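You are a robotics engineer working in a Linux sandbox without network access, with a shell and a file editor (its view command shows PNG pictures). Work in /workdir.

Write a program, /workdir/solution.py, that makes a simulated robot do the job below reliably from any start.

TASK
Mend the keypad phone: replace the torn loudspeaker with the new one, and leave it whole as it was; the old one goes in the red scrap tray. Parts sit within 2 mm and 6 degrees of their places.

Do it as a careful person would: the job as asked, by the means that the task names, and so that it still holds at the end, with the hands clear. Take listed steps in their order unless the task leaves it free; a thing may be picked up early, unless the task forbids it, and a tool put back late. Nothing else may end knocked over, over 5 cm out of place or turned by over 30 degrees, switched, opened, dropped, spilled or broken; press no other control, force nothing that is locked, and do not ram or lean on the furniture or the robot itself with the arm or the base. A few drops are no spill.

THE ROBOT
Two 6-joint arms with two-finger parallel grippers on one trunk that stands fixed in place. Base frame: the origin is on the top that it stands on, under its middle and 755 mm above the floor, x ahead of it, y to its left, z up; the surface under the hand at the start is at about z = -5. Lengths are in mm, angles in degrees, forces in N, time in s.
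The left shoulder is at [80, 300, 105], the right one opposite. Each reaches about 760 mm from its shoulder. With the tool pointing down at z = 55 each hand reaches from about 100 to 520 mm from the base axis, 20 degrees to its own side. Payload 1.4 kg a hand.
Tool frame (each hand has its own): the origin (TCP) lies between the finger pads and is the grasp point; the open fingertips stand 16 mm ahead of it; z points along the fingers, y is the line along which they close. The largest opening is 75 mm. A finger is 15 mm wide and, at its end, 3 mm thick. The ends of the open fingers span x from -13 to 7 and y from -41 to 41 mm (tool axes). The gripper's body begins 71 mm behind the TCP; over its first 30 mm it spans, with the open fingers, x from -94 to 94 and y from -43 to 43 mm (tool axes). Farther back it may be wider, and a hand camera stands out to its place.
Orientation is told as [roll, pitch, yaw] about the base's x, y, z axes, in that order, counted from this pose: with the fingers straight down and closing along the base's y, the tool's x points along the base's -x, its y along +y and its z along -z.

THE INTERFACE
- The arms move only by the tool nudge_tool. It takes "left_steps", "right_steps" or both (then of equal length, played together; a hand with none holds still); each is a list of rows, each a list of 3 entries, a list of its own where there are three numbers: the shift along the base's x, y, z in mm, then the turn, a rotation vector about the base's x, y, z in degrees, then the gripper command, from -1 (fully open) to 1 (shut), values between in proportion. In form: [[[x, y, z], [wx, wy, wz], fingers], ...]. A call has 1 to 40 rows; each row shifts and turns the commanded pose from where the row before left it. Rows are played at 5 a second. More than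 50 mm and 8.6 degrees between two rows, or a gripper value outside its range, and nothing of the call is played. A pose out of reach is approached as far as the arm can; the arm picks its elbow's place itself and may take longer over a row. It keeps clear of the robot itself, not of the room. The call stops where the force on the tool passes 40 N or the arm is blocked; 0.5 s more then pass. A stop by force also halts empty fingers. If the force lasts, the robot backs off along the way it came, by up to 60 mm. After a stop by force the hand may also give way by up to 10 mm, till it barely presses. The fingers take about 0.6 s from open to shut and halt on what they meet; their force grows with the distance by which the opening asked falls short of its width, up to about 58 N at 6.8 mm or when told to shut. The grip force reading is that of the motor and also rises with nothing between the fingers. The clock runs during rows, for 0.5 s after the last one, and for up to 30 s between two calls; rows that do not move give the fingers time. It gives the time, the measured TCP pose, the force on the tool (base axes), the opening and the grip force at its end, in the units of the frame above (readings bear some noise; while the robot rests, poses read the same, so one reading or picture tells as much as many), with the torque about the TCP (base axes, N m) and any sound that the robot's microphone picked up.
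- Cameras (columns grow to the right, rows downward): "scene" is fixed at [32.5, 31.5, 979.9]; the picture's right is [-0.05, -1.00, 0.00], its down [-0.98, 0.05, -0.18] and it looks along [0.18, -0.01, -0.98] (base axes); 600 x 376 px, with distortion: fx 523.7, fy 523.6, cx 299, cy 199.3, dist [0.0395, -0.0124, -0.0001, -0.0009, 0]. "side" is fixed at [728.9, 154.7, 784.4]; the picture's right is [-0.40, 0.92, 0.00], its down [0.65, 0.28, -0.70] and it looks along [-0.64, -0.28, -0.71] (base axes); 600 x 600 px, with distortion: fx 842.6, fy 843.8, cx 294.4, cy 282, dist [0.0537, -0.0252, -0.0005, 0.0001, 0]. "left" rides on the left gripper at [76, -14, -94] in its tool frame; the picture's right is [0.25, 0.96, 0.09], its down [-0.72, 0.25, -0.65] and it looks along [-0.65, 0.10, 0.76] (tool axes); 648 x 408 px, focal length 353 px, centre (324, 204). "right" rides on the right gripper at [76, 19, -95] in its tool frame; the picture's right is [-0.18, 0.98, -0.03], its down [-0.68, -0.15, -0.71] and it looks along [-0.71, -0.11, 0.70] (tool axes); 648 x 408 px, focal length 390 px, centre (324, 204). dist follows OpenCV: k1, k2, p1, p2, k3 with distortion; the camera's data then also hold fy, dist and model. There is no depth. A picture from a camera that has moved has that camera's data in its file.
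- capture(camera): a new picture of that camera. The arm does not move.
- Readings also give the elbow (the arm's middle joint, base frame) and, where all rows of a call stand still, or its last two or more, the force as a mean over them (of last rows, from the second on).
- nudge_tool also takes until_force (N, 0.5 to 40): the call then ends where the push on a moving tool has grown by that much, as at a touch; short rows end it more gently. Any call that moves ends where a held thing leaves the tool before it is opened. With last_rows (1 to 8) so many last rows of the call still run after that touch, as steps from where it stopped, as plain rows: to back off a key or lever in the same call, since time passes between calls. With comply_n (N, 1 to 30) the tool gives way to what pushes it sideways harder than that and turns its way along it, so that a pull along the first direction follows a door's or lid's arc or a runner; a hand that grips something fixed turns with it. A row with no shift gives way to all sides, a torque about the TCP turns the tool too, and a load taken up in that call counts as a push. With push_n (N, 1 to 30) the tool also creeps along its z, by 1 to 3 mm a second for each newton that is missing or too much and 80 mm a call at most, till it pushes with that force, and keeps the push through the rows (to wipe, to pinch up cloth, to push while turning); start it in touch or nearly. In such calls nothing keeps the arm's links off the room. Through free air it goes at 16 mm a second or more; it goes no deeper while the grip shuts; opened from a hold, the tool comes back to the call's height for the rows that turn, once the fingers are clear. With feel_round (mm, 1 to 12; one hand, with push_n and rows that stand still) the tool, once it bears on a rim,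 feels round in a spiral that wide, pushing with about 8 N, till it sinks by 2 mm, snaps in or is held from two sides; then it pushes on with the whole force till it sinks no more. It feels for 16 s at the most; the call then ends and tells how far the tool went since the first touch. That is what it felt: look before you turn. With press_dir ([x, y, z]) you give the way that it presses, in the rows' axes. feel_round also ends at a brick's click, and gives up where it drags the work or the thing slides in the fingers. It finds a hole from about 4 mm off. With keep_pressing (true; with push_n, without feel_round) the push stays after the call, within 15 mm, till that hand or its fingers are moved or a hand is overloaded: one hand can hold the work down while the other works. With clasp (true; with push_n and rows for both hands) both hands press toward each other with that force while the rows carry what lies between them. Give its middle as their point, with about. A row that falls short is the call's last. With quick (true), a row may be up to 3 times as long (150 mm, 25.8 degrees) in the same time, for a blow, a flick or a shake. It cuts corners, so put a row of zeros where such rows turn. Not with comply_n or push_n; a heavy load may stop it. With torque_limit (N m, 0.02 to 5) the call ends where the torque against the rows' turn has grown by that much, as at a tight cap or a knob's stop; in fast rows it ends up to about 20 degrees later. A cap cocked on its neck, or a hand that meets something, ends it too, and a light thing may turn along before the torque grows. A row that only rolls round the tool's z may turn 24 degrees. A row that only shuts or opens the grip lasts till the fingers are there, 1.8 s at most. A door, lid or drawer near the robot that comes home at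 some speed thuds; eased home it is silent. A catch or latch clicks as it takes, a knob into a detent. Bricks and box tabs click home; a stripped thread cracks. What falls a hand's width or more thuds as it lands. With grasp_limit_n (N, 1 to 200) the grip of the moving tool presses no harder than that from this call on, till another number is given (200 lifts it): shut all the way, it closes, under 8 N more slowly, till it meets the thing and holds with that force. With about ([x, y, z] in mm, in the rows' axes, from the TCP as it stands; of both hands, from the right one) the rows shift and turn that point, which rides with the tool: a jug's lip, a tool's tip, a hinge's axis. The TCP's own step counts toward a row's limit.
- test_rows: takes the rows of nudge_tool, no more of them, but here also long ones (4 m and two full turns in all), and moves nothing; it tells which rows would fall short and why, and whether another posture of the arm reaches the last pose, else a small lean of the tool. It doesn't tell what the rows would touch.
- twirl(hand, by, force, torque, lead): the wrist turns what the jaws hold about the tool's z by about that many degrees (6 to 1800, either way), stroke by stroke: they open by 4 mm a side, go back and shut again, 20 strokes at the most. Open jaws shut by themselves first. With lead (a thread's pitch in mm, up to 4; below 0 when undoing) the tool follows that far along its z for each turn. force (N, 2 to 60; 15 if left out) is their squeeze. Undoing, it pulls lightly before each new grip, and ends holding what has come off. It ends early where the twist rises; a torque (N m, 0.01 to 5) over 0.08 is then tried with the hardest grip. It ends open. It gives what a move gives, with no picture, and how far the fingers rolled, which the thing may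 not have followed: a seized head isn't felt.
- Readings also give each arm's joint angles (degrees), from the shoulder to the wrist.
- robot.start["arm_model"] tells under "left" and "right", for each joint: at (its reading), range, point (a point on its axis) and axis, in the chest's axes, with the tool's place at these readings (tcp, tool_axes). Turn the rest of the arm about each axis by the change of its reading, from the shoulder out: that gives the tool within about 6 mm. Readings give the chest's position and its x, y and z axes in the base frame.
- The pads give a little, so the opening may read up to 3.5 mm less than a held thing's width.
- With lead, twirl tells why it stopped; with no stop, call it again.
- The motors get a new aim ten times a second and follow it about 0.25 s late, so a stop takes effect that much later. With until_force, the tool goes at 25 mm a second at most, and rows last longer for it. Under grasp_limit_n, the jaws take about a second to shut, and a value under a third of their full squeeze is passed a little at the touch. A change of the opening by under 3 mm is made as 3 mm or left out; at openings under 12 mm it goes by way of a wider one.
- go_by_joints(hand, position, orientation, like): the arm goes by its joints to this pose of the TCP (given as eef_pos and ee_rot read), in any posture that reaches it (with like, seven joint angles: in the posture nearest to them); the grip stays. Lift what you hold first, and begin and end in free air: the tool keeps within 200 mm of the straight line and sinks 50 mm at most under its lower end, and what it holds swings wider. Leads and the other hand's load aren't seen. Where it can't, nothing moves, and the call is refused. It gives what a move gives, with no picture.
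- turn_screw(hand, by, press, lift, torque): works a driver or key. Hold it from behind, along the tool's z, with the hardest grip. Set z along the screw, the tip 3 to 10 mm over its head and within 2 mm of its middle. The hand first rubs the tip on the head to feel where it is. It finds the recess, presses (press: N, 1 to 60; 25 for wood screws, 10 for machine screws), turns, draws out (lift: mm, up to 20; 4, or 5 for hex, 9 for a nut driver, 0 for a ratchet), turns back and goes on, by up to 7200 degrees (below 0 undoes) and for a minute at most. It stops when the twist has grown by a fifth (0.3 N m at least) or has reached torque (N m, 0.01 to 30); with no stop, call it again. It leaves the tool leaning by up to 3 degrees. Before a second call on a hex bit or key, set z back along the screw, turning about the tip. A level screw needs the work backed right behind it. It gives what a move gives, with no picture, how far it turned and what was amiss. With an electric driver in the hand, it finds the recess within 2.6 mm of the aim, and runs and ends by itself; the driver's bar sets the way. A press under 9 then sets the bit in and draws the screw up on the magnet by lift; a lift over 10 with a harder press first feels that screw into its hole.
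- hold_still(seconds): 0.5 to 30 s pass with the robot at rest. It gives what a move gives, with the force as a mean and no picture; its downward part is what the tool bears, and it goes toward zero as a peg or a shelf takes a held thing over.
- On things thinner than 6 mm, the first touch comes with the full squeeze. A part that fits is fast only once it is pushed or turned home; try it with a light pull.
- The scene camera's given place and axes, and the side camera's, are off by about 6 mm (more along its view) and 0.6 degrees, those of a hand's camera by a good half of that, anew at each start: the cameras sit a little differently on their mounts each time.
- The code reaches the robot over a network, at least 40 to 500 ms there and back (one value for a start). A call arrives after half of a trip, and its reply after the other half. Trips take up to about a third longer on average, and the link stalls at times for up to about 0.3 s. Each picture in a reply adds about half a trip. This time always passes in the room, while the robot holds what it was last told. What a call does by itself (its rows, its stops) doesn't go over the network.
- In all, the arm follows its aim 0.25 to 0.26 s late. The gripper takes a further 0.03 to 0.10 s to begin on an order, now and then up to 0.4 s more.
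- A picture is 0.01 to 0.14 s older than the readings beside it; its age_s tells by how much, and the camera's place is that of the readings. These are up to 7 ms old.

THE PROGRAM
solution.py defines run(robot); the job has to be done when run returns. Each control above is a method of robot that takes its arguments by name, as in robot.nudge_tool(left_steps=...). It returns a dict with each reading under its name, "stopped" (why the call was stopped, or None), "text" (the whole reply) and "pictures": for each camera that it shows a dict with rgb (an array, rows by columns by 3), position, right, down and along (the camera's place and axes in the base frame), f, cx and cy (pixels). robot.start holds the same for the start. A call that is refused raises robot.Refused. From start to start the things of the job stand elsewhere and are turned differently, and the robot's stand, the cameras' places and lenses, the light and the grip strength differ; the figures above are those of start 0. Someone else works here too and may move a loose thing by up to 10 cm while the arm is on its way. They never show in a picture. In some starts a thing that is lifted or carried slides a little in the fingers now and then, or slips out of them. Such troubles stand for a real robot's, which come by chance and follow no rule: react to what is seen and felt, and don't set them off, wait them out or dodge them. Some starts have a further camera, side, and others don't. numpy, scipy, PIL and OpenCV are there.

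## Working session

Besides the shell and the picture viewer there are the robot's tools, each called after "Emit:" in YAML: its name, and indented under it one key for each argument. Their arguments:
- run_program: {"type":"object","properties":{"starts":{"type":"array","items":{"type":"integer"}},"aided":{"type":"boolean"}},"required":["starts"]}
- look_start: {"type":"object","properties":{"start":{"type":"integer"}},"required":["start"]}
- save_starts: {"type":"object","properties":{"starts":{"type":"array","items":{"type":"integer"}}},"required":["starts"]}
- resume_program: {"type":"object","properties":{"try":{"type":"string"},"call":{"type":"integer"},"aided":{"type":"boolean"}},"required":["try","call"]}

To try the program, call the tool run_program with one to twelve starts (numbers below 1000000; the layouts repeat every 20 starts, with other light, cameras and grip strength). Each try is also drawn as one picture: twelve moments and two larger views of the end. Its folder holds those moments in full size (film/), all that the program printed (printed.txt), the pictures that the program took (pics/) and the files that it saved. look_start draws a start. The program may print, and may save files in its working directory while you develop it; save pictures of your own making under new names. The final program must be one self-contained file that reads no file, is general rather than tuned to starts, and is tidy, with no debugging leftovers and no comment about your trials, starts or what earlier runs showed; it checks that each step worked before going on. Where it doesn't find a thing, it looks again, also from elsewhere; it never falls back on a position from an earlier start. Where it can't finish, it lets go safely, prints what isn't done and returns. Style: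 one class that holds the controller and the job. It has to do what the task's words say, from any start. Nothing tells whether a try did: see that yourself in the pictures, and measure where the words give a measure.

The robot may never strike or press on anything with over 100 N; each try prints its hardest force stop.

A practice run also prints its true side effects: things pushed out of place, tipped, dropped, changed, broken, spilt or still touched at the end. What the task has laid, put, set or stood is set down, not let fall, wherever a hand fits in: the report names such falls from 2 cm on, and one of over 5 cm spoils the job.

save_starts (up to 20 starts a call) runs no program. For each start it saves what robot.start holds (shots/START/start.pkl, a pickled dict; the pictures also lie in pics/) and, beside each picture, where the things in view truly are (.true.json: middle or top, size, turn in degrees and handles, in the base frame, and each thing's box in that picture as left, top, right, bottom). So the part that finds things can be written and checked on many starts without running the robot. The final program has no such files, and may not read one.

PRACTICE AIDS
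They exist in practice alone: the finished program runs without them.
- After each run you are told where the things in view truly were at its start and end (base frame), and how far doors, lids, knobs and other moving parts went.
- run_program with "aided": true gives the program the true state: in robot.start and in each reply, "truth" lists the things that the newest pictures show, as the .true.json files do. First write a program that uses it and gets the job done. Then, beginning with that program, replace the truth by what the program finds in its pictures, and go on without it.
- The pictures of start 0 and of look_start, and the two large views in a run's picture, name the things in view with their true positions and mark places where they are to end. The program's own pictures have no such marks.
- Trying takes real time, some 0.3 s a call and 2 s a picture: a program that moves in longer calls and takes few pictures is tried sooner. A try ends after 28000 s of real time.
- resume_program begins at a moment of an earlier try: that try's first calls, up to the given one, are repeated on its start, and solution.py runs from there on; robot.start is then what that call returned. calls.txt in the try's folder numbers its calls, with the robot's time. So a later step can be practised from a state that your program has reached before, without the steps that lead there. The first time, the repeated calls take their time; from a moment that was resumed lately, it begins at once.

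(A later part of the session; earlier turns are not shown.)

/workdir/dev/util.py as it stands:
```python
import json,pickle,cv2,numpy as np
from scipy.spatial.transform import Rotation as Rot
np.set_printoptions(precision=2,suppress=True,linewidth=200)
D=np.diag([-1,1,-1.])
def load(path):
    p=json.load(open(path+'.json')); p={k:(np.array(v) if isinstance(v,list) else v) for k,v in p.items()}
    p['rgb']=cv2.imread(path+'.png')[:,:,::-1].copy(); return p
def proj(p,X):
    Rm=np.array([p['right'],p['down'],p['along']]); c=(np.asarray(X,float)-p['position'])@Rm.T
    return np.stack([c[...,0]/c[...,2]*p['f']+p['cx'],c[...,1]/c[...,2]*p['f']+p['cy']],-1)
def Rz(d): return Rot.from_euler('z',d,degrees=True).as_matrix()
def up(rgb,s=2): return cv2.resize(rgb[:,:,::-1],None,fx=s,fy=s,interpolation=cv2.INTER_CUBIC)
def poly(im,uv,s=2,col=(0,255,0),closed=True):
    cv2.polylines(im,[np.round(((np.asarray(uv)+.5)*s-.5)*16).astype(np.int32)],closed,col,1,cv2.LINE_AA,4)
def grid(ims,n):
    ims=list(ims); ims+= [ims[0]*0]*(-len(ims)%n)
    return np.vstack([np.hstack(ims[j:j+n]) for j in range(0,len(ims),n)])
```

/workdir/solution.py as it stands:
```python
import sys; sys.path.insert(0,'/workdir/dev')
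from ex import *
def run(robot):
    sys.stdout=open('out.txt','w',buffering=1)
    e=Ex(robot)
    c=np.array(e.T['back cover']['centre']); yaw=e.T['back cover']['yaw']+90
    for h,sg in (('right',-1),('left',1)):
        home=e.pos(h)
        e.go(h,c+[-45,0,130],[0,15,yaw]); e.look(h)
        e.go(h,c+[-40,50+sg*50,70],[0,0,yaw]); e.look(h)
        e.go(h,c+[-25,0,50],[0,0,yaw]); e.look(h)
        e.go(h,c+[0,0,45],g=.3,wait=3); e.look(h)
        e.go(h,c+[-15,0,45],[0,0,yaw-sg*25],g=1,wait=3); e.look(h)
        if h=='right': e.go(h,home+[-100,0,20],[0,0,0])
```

Emit:
run_program:
  starts: [2,3,6,12,15,17]
  aided: true

```text
start 2: the program ran to its end; ended at 29 s after 21 calls; force stops 0; side effects: none; picture: runs/010_start2/film.png
truly, at the start (base frame, mm): new loudspeaker middle [211.0, -200.0, 11.0], turned -86.0 degrees; phone body middle [250.0, -50.0, 22.0], turned -86.0 degrees; back cover middle [250.0, -50.0, 31.0], turned -86.0 degrees; red scrap tray top [322.0, -191.0, 3.0], turned -86.0 degrees; sponge middle [294.0, -315.0, 8.0]; scrap tray middle [322.0, -191.0, 10.0], turned -86.0 degrees; empty yellow-topped sleeve middle [272.0, 240.0, -6.0]; parcel scale tare button middle [547.0, -274.0, 11.0], slid to -0.0 (shut 0.0, open 2.0); bare phone case middle [237.0, 348.0, -2.0], turned -86.0 degrees; sealer time dial middle [341.0, 491.0, 26.0], turned to -45.0 degrees (shut -45.0, open 45.0); print key middle [539.0, 127.0, 75.0], slid to -0.0 (shut 0.0, open 2.0); sealer arm middle [498.0, 503.0, 144.0], turned to -20.0 degrees (shut -20.0, open 0.0); label printer middle [556.0, 156.0, 33.0], turned -86.0 degrees; heat sealer middle [515.0, 416.0, 50.0], turned -86.0 degrees; label printer lid middle [604.0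, 160.0, 78.0], turned to -0.0 degrees (shut 0.0, open 105.0); bare phone case middle [231.0, 458.0, -2.0], turned -88.0 degrees
truly, at the end (base frame, mm): new loudspeaker middle [211.0, -200.0, 11.0], turned -86.0 degrees; phone body middle [250.0, -50.0, 22.0], turned -86.0 degrees; back cover middle [250.0, -50.0, 31.0], turned -86.0 degrees; red scrap tray top [322.0, -191.0, 3.0], turned -86.0 degrees; repair board middle [295.0, -47.0, 6.0], turned -86.0 degrees; sponge middle [294.0, -315.0, 8.0]; empty yellow-topped sleeve middle [272.0, 240.0, -6.0]; print key middle [539.0, 127.0, 75.0], slid to -0.0 (shut 0.0, open 2.0); scrap tray middle [322.0, -191.0, 10.0], turned -86.0 degrees; parcel scale tare button middle [547.0, -274.0, 11.0], slid to -0.0 (shut 0.0, open 2.0); curing lamp start key middle [520.0, -59.0, 55.0], slid to -0.0 (shut 0.0, open 2.0); curing lamp drawer middle [548.0, -25.0, 5.0], slid to 0.0 (shut 0.0, open 175.0); label printer middle [556.0, 156.0, 33.0], turned -86.0 degrees; bare phone case middle [237.0, 348.0, -2.0], turned -86.0 degrees; curing lamp middle [583.0, -22.0, 23.0], turned -86.0 degrees; label printer lid middle [604.0, 160.0, 78.0], turned to -0.0 degrees (shut 0.0, open 105.0)
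truly, parts that move: parcel scale tare button slides from 0 (shut) to 2 (open) mm: -0 at the start, -0 to -0 on the way, -0 at the end; sealer time dial turns from -45 (shut) to 45 (open) degrees: -45 at the start, -45 to -45 on the way, -45 at the end; print key slides from 0 (shut) to 2 (open) mm: -0 at the start, -0 to -0 on the way, -0 at the end; sealer arm turns from -20 (shut) to 0 (open) degrees: -20 at the start, -20 to -20 on the way, -20 at the end; label printer lid turns from 0 (shut) to 105 (open) degrees: -0 at the start, -0 to -0 on the way, -0 at the end; curing lamp start key slides from 0 (shut) to 2 (open) mm: -0 at the start, -0 to -0 on the way, -0 at the end; curing lamp drawer slides from 0 (shut) to 175 (open) mm: 0 at the start, 0 to 0 on the way, 0 at the end

start 3: the program ran to its end; ended at 24 s after 21 calls; force stops 0; side effects: none; picture: runs/010_start3/film.png
truly, at the start (base frame, mm): new loudspeaker middle [219.0, -122.0, 8.0], turned -83.0 degrees; phone body middle [246.0, 11.0, 17.0], turned -83.0 degrees; back cover middle [246.0, 11.0, 25.0], turned -83.0 degrees; red scrap tray top [316.0, -110.0, 1.0], turned -83.0 degrees; print key middle [522.0, 225.0, 74.0], slid to -0.0 (shut 0.0, open 2.0); sponge middle [298.0, -228.0, 7.0]; label printer middle [538.0, 255.0, 32.0], turned -83.0 degrees; empty yellow-topped sleeve middle [251.0, 326.0, -7.0]; label printer lid middle [586.0, 261.0, 77.0], turned to -0.0 degrees (shut 0.0, open 105.0); label roll middle [586.0, 261.0, 38.0], turned -83.0 degrees; parcel scale tare button middle [548.0, -192.0, 10.0], slid to -0.0 (shut 0.0, open 2.0); scrap tray middle [316.0, -110.0, 8.0], turned -83.0 degrees; curing lamp drawer middle [538.0, 73.0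, 4.0], slid to 0.0 (shut 0.0, open 175.0); curing lamp start key middle [513.0, 38.0, 54.0], slid to -0.0 (shut 0.0, open 2.0); curing lamp middle [573.0, 78.0, 22.0], turned -83.0 degrees; label printer cord middle [673.0, 307.0, 7.0]
truly, at the end (base frame, mm): new loudspeaker middle [219.0, -122.0, 8.0], turned -83.0 degrees; phone body middle [246.0, 11.0, 17.0], turned -83.0 degrees; back cover middle [246.0, 11.0, 25.0], turned -83.0 degrees; red scrap tray top [316.0, -110.0, 1.0], turned -83.0 degrees; repair board middle [286.0, 16.0, 3.0], turned -83.0 degrees; scrap tray middle [316.0, -110.0, 8.0], turned -83.0 degrees; sponge middle [298.0, -228.0, 7.0]; curing lamp start key middle [513.0, 38.0, 54.0], slid to -0.0 (shut 0.0, open 2.0); empty yellow-topped sleeve middle [251.0, 326.0, -7.0]; curing lamp drawer middle [538.0, 73.0, 4.0], slid to 0.0 (shut 0.0, open 175.0); print key middle [522.0, 225.0, 74.0], slid to -0.0 (shut 0.0, open 2.0); parcel scale tare button middle [548.0, -192.0, 10.0], slid to -0.0 (shut 0.0, open 2.0); curing lamp middle [573.0, 78.0, 22.0], turned -83.0 degrees; label printer middle [538.0, 255.0, 32.0], turned -83.0 degrees; label printer lid middle [586.0, 261.0, 77.0], turned to -0.0 degrees (shut 0.0, open 105.0); parcel scale middle [646.0, -165.0, 0.0], turned -107.0 degrees
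truly, parts that move: print key slides from 0 (shut) to 2 (open) mm: -0 at the start, -0 to -0 on the way, -0 at the end; label printer lid turns from 0 (shut) to 105 (open) degrees: -0 at the start, -0 to -0 on the way, -0 at the end; parcel scale tare button slides from 0 (shut) to 2 (open) mm: -0 at the start, -0 to -0 on the way, -0 at the end; curing lamp drawer slides from 0 (shut) to 175 (open) mm: 0 at the start, 0 to 0 on the way, 0 at the end; curing lamp start key slides from 0 (shut) to 2 (open) mm: -0 at the start, -0 to -0 on the way, -0 at the end

start 6: the program ran to its end; ended at 23 s after 21 calls; force stops 0; side effects: none; picture: runs/010_start6/film.png
truly, at the start (base frame, mm): new loudspeaker middle [179.0, -139.0, 19.0], turned -85.0 degrees; phone body middle [216.0, 11.0, 30.0], turned -85.0 degrees; back cover middle [216.0, 11.0, 38.0], turned -85.0 degrees; red scrap tray top [290.0, -129.0, 10.0], turned -85.0 degrees; print key middle [504.0, 191.0, 82.0], slid to -0.0 (shut 0.0, open 2.0); label printer middle [520.0, 220.0, 41.0], turned -85.0 degrees; sponge middle [263.0, -253.0, 16.0]; label printer lid middle [569.0, 225.0, 86.0], turned to -0.0 degrees (shut 0.0, open 105.0); empty yellow-topped sleeve middle [236.0, 302.0, 1.0]; label roll middle [569.0, 225.0, 46.0], turned -85.0 degrees; parcel scale tare button middle [505.0, -165.0, 19.0], slid to -0.0 (shut 0.0, open 2.0); scrap tray middle [290.0, -129.0, 18.0], turned -85.0 degrees; bare phone case middle [191.0, 411.0, 5.0], turned -92.0 degrees; parcel scale middle [606.0, -180.0, 9.0], turned -131.0 degrees; label printer cord middle [658.0, 268.0, 16.0]; heat sealer middle [477.0, 480.0, 57.0], turned -85.0 degrees
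truly, at the end (base frame, mm): new loudspeaker middle [179.0, -139.0, 19.0], turned -85.0 degrees; phone body middle [216.0, 11.0, 30.0], turned -85.0 degrees; back cover middle [216.0, 11.0, 38.0], turned -85.0 degrees; red scrap tray top [290.0, -129.0, 10.0], turned -85.0 degrees; repair board middle [262.0, 15.0, 14.0], turned -85.0 degrees; empty yellow-topped sleeve middle [236.0, 302.0, 1.0]; scrap tray middle [290.0, -129.0, 18.0], turned -85.0 degrees; curing lamp start key middle [487.0, 5.0, 62.0], slid to -0.0 (shut 0.0, open 2.0); sponge middle [263.0, -253.0, 16.0]; print key middle [504.0, 191.0, 82.0], slid to -0.0 (shut 0.0, open 2.0); curing lamp drawer middle [514.0, 39.0, 13.0], slid to 0.0 (shut 0.0, open 175.0); curing lamp middle [549.0, 42.0, 31.0], turned -85.0 degrees; label printer middle [520.0, 220.0, 41.0], turned -85.0 degrees; parcel scale tare button middle [505.0, -165.0, 19.0], slid to -0.0 (shut 0.0, open 2.0); bare phone case middle [191.0, 411.0, 5.0], turned -92.0 degrees; label roll middle [569.0, 225.0, 46.0], turned -85.0 degrees
truly, parts that move: print key slides from 0 (shut) to 2 (open) mm: -0 at the start, -0 to -0 on the way, -0 at the end; label printer lid turns from 0 (shut) to 105 (open) degrees: -0 at the start, -0 to -0 on the way, -0 at the end; parcel scale tare button slides from 0 (shut) to 2 (open) mm: -0 at the start, -0 to -0 on the way, -0 at the end; curing lamp start key slides from 0 (shut) to 2 (open) mm: -0 at the start, -0 to -0 on the way, -0 at the end; curing lamp drawer slides from 0 (shut) to 175 (open) mm: 0 at the start, 0 to 0 on the way, 0 at the end; sealer arm turns from -20 (shut) to 0 (open) degrees: -20 at the start, -20 to -20 on the way, -20 at the end

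start 12: the program ran to its end; ended at 22 s after 21 calls; force stops 0; side effects: none; picture: runs/010_start12/film.png
truly, at the start (base frame, mm): new loudspeaker middle [258.0, -128.0, 10.0], turned -80.0 degrees; phone body middle [279.0, 7.0, 20.0], turned -80.0 degrees; back cover middle [279.0, 7.0, 28.0], turned -80.0 degrees; red scrap tray top [355.0, -111.0, 4.0], turned -80.0 degrees; sponge middle [311.0, -255.0, 10.0]; empty yellow-topped sleeve middle [271.0, 299.0, -5.0]; parcel scale tare button middle [526.0, -247.0, 13.0], slid to -0.0 (shut 0.0, open 2.0); print key middle [542.0, 194.0, 76.0], slid to -0.0 (shut 0.0, open 2.0); label printer middle [558.0, 224.0, 35.0], turned -84.0 degrees; bare phone case middle [247.0, 414.0, -1.0], turned -85.0 degrees; label printer lid middle [606.0, 229.0, 80.0], turned to -0.0 degrees (shut 0.0, open 105.0); scrap tray middle [355.0, -111.0, 11.0], turned -80.0 degrees; label roll middle [606.0, 229.0, 40.0], turned -84.0 degrees; parcel scale middle [605.0, -183.0, 3.0], turned -84.0 degrees; sealer time dial middle [332.0, 552.0, 28.0], turned to -45.0 degrees (shut -45.0, open 45.0); sealer arm middle [489.0, 569.0, 146.0], turned to -20.0 degrees (shut -20.0, open 0.0)
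truly, at the end (base frame, mm): new loudspeaker middle [258.0, -128.0, 10.0], turned -80.0 degrees; phone body middle [279.0, 7.0, 20.0], turned -80.0 degrees; back cover middle [279.0, 7.0, 28.0], turned -80.0 degrees; red scrap tray top [355.0, -111.0, 4.0], turned -80.0 degrees; repair board middle [318.0, 14.0, 6.0], turned -80.0 degrees; empty yellow-topped sleeve middle [271.0, 299.0, -5.0]; sponge middle [311.0, -255.0, 10.0]; scrap tray middle [355.0, -111.0, 11.0], turned -80.0 degrees; curing lamp start key middle [529.0, 8.0, 56.0], slid to -0.0 (shut 0.0, open 2.0); print key middle [542.0, 194.0, 76.0], slid to -0.0 (shut 0.0, open 2.0); curing lamp drawer middle [556.0, 43.0, 7.0], slid to 0.0 (shut 0.0, open 175.0); parcel scale tare button middle [526.0, -247.0, 13.0], slid to -0.0 (shut 0.0, open 2.0); label printer middle [558.0, 224.0, 35.0], turned -84.0 degrees; curing lamp middle [591.0, 46.0, 25.0], turned -84.0 degrees; label roll middle [606.0, 229.0, 40.0], turned -84.0 degrees; label printer lid middle [606.0, 229.0, 80.0], turned to -0.0 degrees (shut 0.0, open 105.0)
truly, parts that move: parcel scale tare button slides from 0 (shut) to 2 (open) mm: -0 at the start, -0 to -0 on the way, -0 at the end; print key slides from 0 (shut) to 2 (open) mm: -0 at the start, -0 to -0 on the way, -0 at the end; label printer lid turns from 0 (shut) to 105 (open) degrees: -0 at the start, -0 to -0 on the way, -0 at the end; sealer time dial turns from -45 (shut) to 45 (open) degrees: -45 at the start, -45 to -45 on the way, -45 at the end; sealer arm turns from -20 (shut) to 0 (open) degrees: -20 at the start, -20 to -20 on the way, -20 at the end; curing lamp start key slides from 0 (shut) to 2 (open) mm: -0 at the start, -0 to -0 on the way, -0 at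 the end; curing lamp drawer slides from 0 (shut) to 175 (open) mm: 0 at the start, 0 to 0 on the way, 0 at the end

start 15: the program ran to its end; ended at 24 s after 21 calls; force stops 0; side effects: none; picture: runs/010_start15/film.png
truly, at the start (base frame, mm): new loudspeaker middle [198.0, -115.0, 13.0], turned -91.0 degrees; phone body middle [247.0, 21.0, 23.0], turned -91.0 degrees; back cover middle [247.0, 21.0, 32.0], turned -91.0 degrees; red scrap tray top [302.0, -117.0, 5.0], turned -91.0 degrees; parcel scale tare button middle [496.0, -231.0, 14.0], slid to -0.0 (shut 0.0, open 2.0); print key middle [521.0, 189.0, 78.0], slid to -0.0 (shut 0.0, open 2.0); sponge middle [267.0, -247.0, 12.0]; empty yellow-topped sleeve middle [256.0, 308.0, -3.0]; label printer middle [538.0, 218.0, 36.0], turned -87.0 degrees; label printer lid middle [587.0, 221.0, 82.0], turned to -0.0 degrees (shut 0.0, open 105.0); label roll middle [587.0, 221.0, 42.0], turned -87.0 degrees; scrap tray middle [302.0, -117.0, 12.0], turned -91.0 degrees; parcel scale middle [570.0, -160.0, 4.0], turned -79.0 degrees; bare phone case middle [203.0, 436.0, 1.0], turned -93.0 degrees; sealer arm middle [488.0, 566.0, 147.0], turned to -20.0 degrees (shut -20.0, open 0.0); heat sealer middle [503.0, 479.0, 53.0], turned -87.0 degrees
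truly, at the end (base frame, mm): new loudspeaker middle [198.0, -115.0, 13.0], turned -91.0 degrees; phone body middle [247.0, 21.0, 23.0], turned -91.0 degrees; back cover middle [247.0, 21.0, 32.0], turned -91.0 degrees; red scrap tray top [302.0, -117.0, 5.0], turned -91.0 degrees; repair board middle [289.0, 20.0, 9.0], turned -91.0 degrees; empty yellow-topped sleeve middle [256.0, 308.0, -3.0]; curing lamp start key middle [499.0, 4.0, 58.0], slid to -0.0 (shut 0.0, open 2.0); print key middle [521.0, 189.0, 78.0], slid to -0.0 (shut 0.0, open 2.0); scrap tray middle [302.0, -117.0, 12.0], turned -91.0 degrees; sponge middle [267.0, -247.0, 12.0]; curing lamp drawer middle [526.0, 37.0, 9.0], slid to 0.0 (shut 0.0, open 175.0); parcel scale tare button middle [496.0, -231.0, 14.0], slid to -0.0 (shut 0.0, open 2.0); label printer middle [538.0, 218.0, 36.0], turned -87.0 degrees; curing lamp middle [562.0, 39.0, 26.0], turned -87.0 degrees; label roll middle [587.0, 221.0, 42.0], turned -87.0 degrees; label printer lid middle [587.0, 221.0, 82.0], turned to -0.0 degrees (shut 0.0, open 105.0)
truly, parts that move: parcel scale tare button slides from 0 (shut) to 2 (open) mm: -0 at the start, -0 to -0 on the way, -0 at the end; print key slides from 0 (shut) to 2 (open) mm: -0 at the start, -0 to -0 on the way, -0 at the end; label printer lid turns from 0 (shut) to 105 (open) degrees: -0 at the start, -0 to -0 on the way, -0 at the end; sealer arm turns from -20 (shut) to 0 (open) degrees: -20 at the start, -20 to -20 on the way, -20 at the end; curing lamp start key slides from 0 (shut) to 2 (open) mm: -0 at the start, -0 to -0 on the way, -0 at the end; curing lamp drawer slides from 0 (shut) to 175 (open) mm: 0 at the start, 0 to 0 on the way, 0 at the end

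start 17: the program ran to its end; ended at 23 s after 21 calls; force stops 0; side effects: none; picture: runs/010_start17/film.png
truly, at the start (base frame, mm): new loudspeaker middle [190.0, -110.0, 17.0], turned -84.0 degrees; phone body middle [224.0, 34.0, 28.0], turned -84.0 degrees; back cover middle [224.0, 34.0, 36.0], turned -84.0 degrees; red scrap tray top [297.0, -100.0, 9.0], turned -84.0 degrees; print key middle [507.0, 218.0, 81.0], slid to -0.0 (shut 0.0, open 2.0); parcel scale tare button middle [481.0, -198.0, 18.0], slid to -0.0 (shut 0.0, open 2.0); label printer middle [523.0, 248.0, 40.0], turned -84.0 degrees; sponge middle [273.0, -229.0, 15.0]; label printer lid middle [572.0, 253.0, 85.0], turned to -0.0 degrees (shut 0.0, open 105.0); label roll middle [572.0, 253.0, 45.0], turned -84.0 degrees; empty yellow-topped sleeve middle [238.0, 325.0, 0.0]; scrap tray middle [297.0, -100.0, 15.0], turned -84.0 degrees; parcel scale middle [559.0, -133.0, 8.0], turned -83.0 degrees; curing lamp drawer middle [520.0, 67.0, 12.0], slid to 0.0 (shut 0.0, open 175.0); label printer cord middle [660.0, 297.0, 14.0]; curing lamp start key middle [493.0, 32.0, 61.0], slid to -0.0 (shut 0.0, open 2.0)
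truly, at the end (base frame, mm): new loudspeaker middle [190.0, -110.0, 17.0], turned -84.0 degrees; phone body middle [224.0, 34.0, 28.0], turned -84.0 degrees; back cover middle [224.0, 34.0, 36.0], turned -84.0 degrees; red scrap tray top [297.0, -100.0, 9.0], turned -84.0 degrees; repair board middle [268.0, 39.0, 12.0], turned -84.0 degrees; scrap tray middle [297.0, -100.0, 15.0], turned -84.0 degrees; curing lamp start key middle [493.0, 32.0, 61.0], slid to -0.0 (shut 0.0, open 2.0); empty yellow-topped sleeve middle [238.0, 325.0, 0.0]; sponge middle [273.0, -229.0, 15.0]; curing lamp drawer middle [520.0, 67.0, 12.0], slid to 0.0 (shut 0.0, open 175.0); print key middle [507.0, 218.0, 81.0], slid to -0.0 (shut 0.0, open 2.0); parcel scale tare button middle [481.0, -198.0, 18.0], slid to -0.0 (shut 0.0, open 2.0); curing lamp middle [555.0, 70.0, 30.0], turned -84.0 degrees; label printer middle [523.0, 248.0, 40.0], turned -84.0 degrees; label printer lid middle [572.0, 253.0, 85.0], turned to -0.0 degrees (shut 0.0, open 105.0); bare phone case middle [174.0, 429.0, 4.0], turned -79.0 degrees
truly, parts that move: print key slides from 0 (shut) to 2 (open) mm: -0 at the start, -0 to -0 on the way, -0 at the end; parcel scale tare button slides from 0 (shut) to 2 (open) mm: -0 at the start, -0 to -0 on the way, -0 at the end; label printer lid turns from 0 (shut) to 105 (open) degrees: -0 at the start, -0 to -0 on the way, -0 at the end; curing lamp drawer slides from 0 (shut) to 175 (open) mm: 0 at the start, 0 to 0 on the way, 0 at the end; curing lamp start key slides from 0 (shut) to 2 (open) mm: -0 at the start, -0 to -0 on the way, -0 at the end
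```

```bash
cd /workdir/dev; ls ../runs; python3 -c "
from util import *
import glob
o=[]
for d in sorted(glob.glob('../runs/01[0-5]*')):
  L=pickle.load(open(d+'/log.pkl','rb'))
  for i in (0,3,6,9):
    c,r,s=L[i]; o.append(up(r['pictures'][c]['rgb'],.7))
cv2.imwrite('../view/a.png',grid(o,4))
"
```

```text
002_start0
003_start0
004_start0
005_start0
006_start0
007_start0
008_start0
009_start1
010_start12
010_start15
010_start17
010_start2
010_start3
010_start6
```

View /workdir/view/a.png

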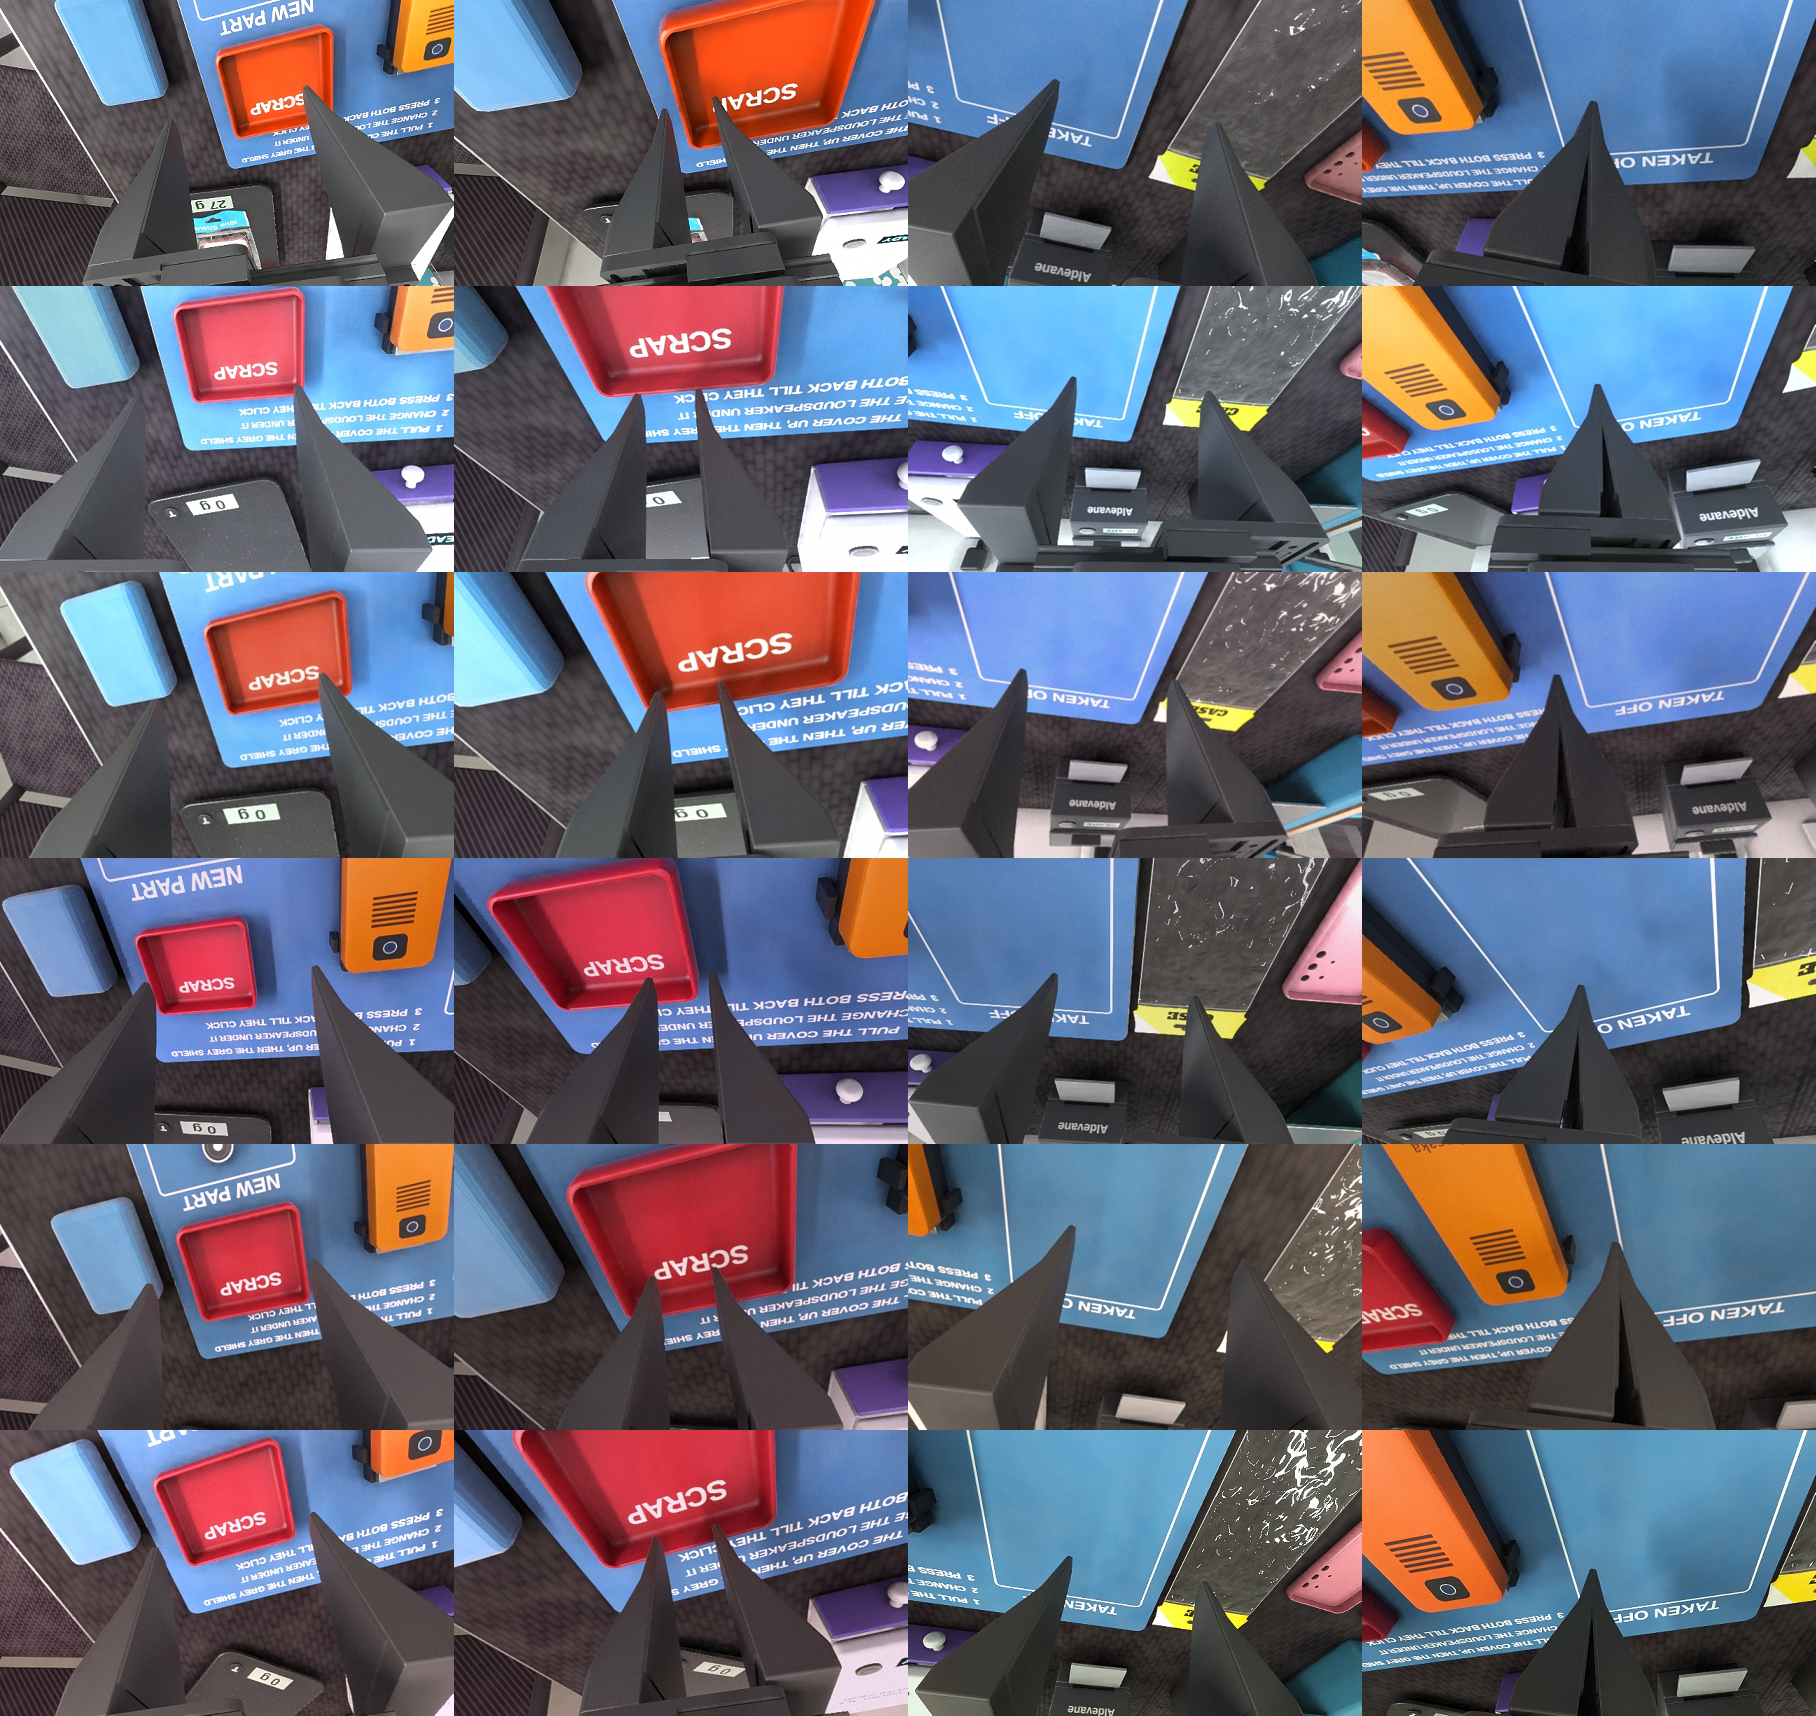

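```bash
cd /workdir; cat runs/010_start2/out.txt | cut -c1-330; head -1 runs/010_start6/out.txt; head -2 runs/009_start1/out.txt; cat runs/010_start2/solution.py | tail -12
```

```text
 t 2.5 cmd [205. -50. 161.] at [279.0, -145.1, 141.1] [0.2, 9.7, 2.5] F [0.2, -0.5, 0.5] gap 74.9 0.1 None []
 t 4.5 cmd [210. -50. 101.] at [283.6, -144.8, 83.8] [0.6, -5.0, 2.7] F [5.4, 3.6, 1.5] gap 74.9 0.0 None []
 t 6.0 cmd [225. -50.  81.] at [297.8, -144.8, 66.3] [0.7, -5.3, 2.6] F [0.8, 2.2, 2.2] gap 74.9 0.1 None []
 t 8.3 cmd [250. -50.  76.] at [322.0, -144.9, 59.2] [0.4, -5.0, 2.4] F [-2.1, -1.2, -0.3] gap 26.2 0.1 None []
 t 11.4 cmd [235. -50.  76.] at [310.0, -144.8, 58.6] [0.1, -5.0, 27.0] F [3.1, 2.2, 0.0] gap 0.0 39.4 None []
 t 14.9 cmd [ 297.1 -296.8  137.9] at [369.5, -391.2, 121.1] [0.4, -5.4, -1.7] F [-7.6, 2.0, -3.1] gap 0.0 39.5 None []
 t 18.0 cmd [205. -50. 161.] at [274.5, 82.9, 139.5] [-0.5, 9.4, 2.2] F [-3.3, 2.5, -1.9] gap 74.9 0.0 None []
 t 20.3 cmd [210.  50. 101.] at [279.9, 179.1, 78.2] [0.0, -5.0, 2.7] F [4.7, -4.0, 1.5] gap 74.9 0.1 None []
 t 22.6 cmd [225. -50.  81.] at [292.6, 83.3, 60.3] [0.0, -5.0, 2.7] F [-6.0, 6.5, -2.7] gap 74.9 0.0 None []
 t 24.9 cmd [250. -50.  76.] at [319.0, 82.4, 55.2] [0.0, -5.3, 2.7] F [-0.5, -0.4, 0.2] gap 26.2 0.2 None []
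 t 27.9 cmd [235. -50.  76.] at [306.5, 83.8, 53.0] [0.3, -5.1, -22.1] F [0.7, -0.8, 0.6] gap 0.0 41.0 None []
 t 2.6 cmd [171.  11. 168.] at [269.8, -125.3, 143.6] [-0.1, 9.3, 3.0] F [-0.1, -0.1, -1.1] gap 74.9 0.1 None []
 t 3.1 cmd [287. -34. 120.] at [287.6, -34.7, 119.3] [0.3, -0.2, 2.8] F [-3.1, -3.4, -2.0] gap 75.0 0.1 None []
 t 5.0 cmd [287. -34.  85.] at [287.2, -34.5, 87.0] [0.3, -0.1, 2.8] F [-0.2, 0.3, 1.2] gap 75.0 0.0 None []
def run(robot):
    sys.stdout=open('out.txt','w',buffering=1)
    e=Ex(robot)
    c=np.array(e.T['back cover']['centre']); yaw=e.T['back cover']['yaw']+90
    for h,sg in (('right',-1),('left',1)):
        home=e.pos(h)
        e.go(h,c+[-45,0,130],[0,15,yaw]); e.look(h)
        e.go(h,c+[-40,50+sg*50,70],[0,0,yaw]); e.look(h)
        e.go(h,c+[-25,0,50],[0,0,yaw]); e.look(h)
        e.go(h,c+[0,0,45],g=.3,wait=3); e.look(h)
        e.go(h,c+[-15,0,45],[0,0,yaw-sg*25],g=1,wait=3); e.look(h)
        if h=='right': e.go(h,home+[-100,0,20],[0,0,0])
```

```bash
cd /workdir/dev; python3 -c "
from util import *
for d in ('2','6'):
  L=pickle.load(open(f'../runs/010_start{d}/log.pkl','rb'))
  print([l for l in L[0][2]['text'].split('\n') if l.startswith('right')])
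L=pickle.load(open(f'../runs/007_start0/log.pkl','rb'))
print([l for l in L[7][2]['text'].split('\n') if l.startswith('right')][6:], list(L[7][2].keys())[18:])
"
```

```text
['right_eef_pos: [279.0, -145.1, 141.1]', 'right_ee_rot: [0.2, 9.7, 2.5]', 'right_ft_force: [0.2, -0.5, 0.5]', 'right_moment: [0.0, -0.07, 0.07]', 'right_finger_gap: 74.9', 'right_grasp_force: 0.1', 'right_joint angles: [28.5, 15.3, 0.0, 86.0, 87.4, 85.6, 25.6]', 'right_elbow: [138.8, -256.9, 360.0]', 'right hand out of reach, approached as far as the arm can: row 9 (row 9: joint 4 at its end (1 is at the shoulder); short by 24.0 mm and 1.0 degrees)', "right joints allow a turn about the tool's z of: [90.0, -150.0]"]
['right_eef_pos: [269.8, -125.3, 143.6]', 'right_ee_rot: [-0.1, 9.3, 3.0]', 'right_ft_force: [-0.1, -0.1, -1.1]', 'right_moment: [-0.02, -0.02, 0.09]', 'right_finger_gap: 74.9', 'right_grasp_force: 0.1', 'right_joint angles: [32.6, 15.5, 0.0, 84.9, 87.7, 85.6, 29.3]', 'right_elbow: [135.9, -250.9, 358.9]', 'right hand out of reach, approached as far as the arm can: row 10 (row 10: joint 4 at its end (1 is at the shoulder); short by 24.0 mm and 1.0 degrees)', "right joints allow a turn about the tool's z of: [90.0, -150.0]"]
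['right_joint angles: [46.6, 45.9, 0.0, 51.2, 82.6, 89.7, 50.6]', 'right_elbow: [203.9, -148.0, 288.8]', 'right hand out of reach, approached as far as the arm can: row 2 (row 2: the arm would meet the other arm; short by 5.0 mm and 0.0 degrees)', "right joints allow a turn about the tool's z of: [60.0, 0.0]"] ['right_elbow', 'right hand out of reach, approached as far as the arm can', "right joints allow a turn about the tool's z of", 'chest position', 'chest axes', 'truth', 'pictures']
```

```bash
cd /workdir
cd dev; python3 -c "
from util import *
o=[]
for d,i in (('6',6),('6',9),('15',9),('6',3),('15',3),('6',4)):
  c,r,s=pickle.load(open(f'../runs/010_start{d}/log.pkl','rb'))[i]; p=r['pictures'][c]
  Rt=Rot.from_euler('xyz',s[c+'_ee_rot'],degrees=True).as_matrix()@D; t=np.array(s[c+'_eef_pos']); g=s[c+'_finger_gap']/2
  for sg in ((1,-1) if g>20 else (0,)):
    im=up(p['rgb'],4); im=(255*(im/255.)**.7).astype(np.uint8)
    for k in (1,-1):
      poly(im,proj(p,np.array([[5,k*g,-10],[5,k*g,16],[-5,k*g,16],[-5,k*g,-10]])@Rt.T+t),4,closed=False)
    u=(proj(p,Rt@[0,sg*g,3]+t)*4).astype(int); im=cv2.copyMakeBorder(im,300,300,300,300,0); im=im[u[1]+80:u[1]+520,u[0]+80:u[0]+520].copy(); cv2.putText(im,f'{c} {sg}',(5,20),0,.6,(0,255,255),2); o.append(im)
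cv2.imwrite('../view/a.png',grid(o,4))
"
```

```text
(no output)
```

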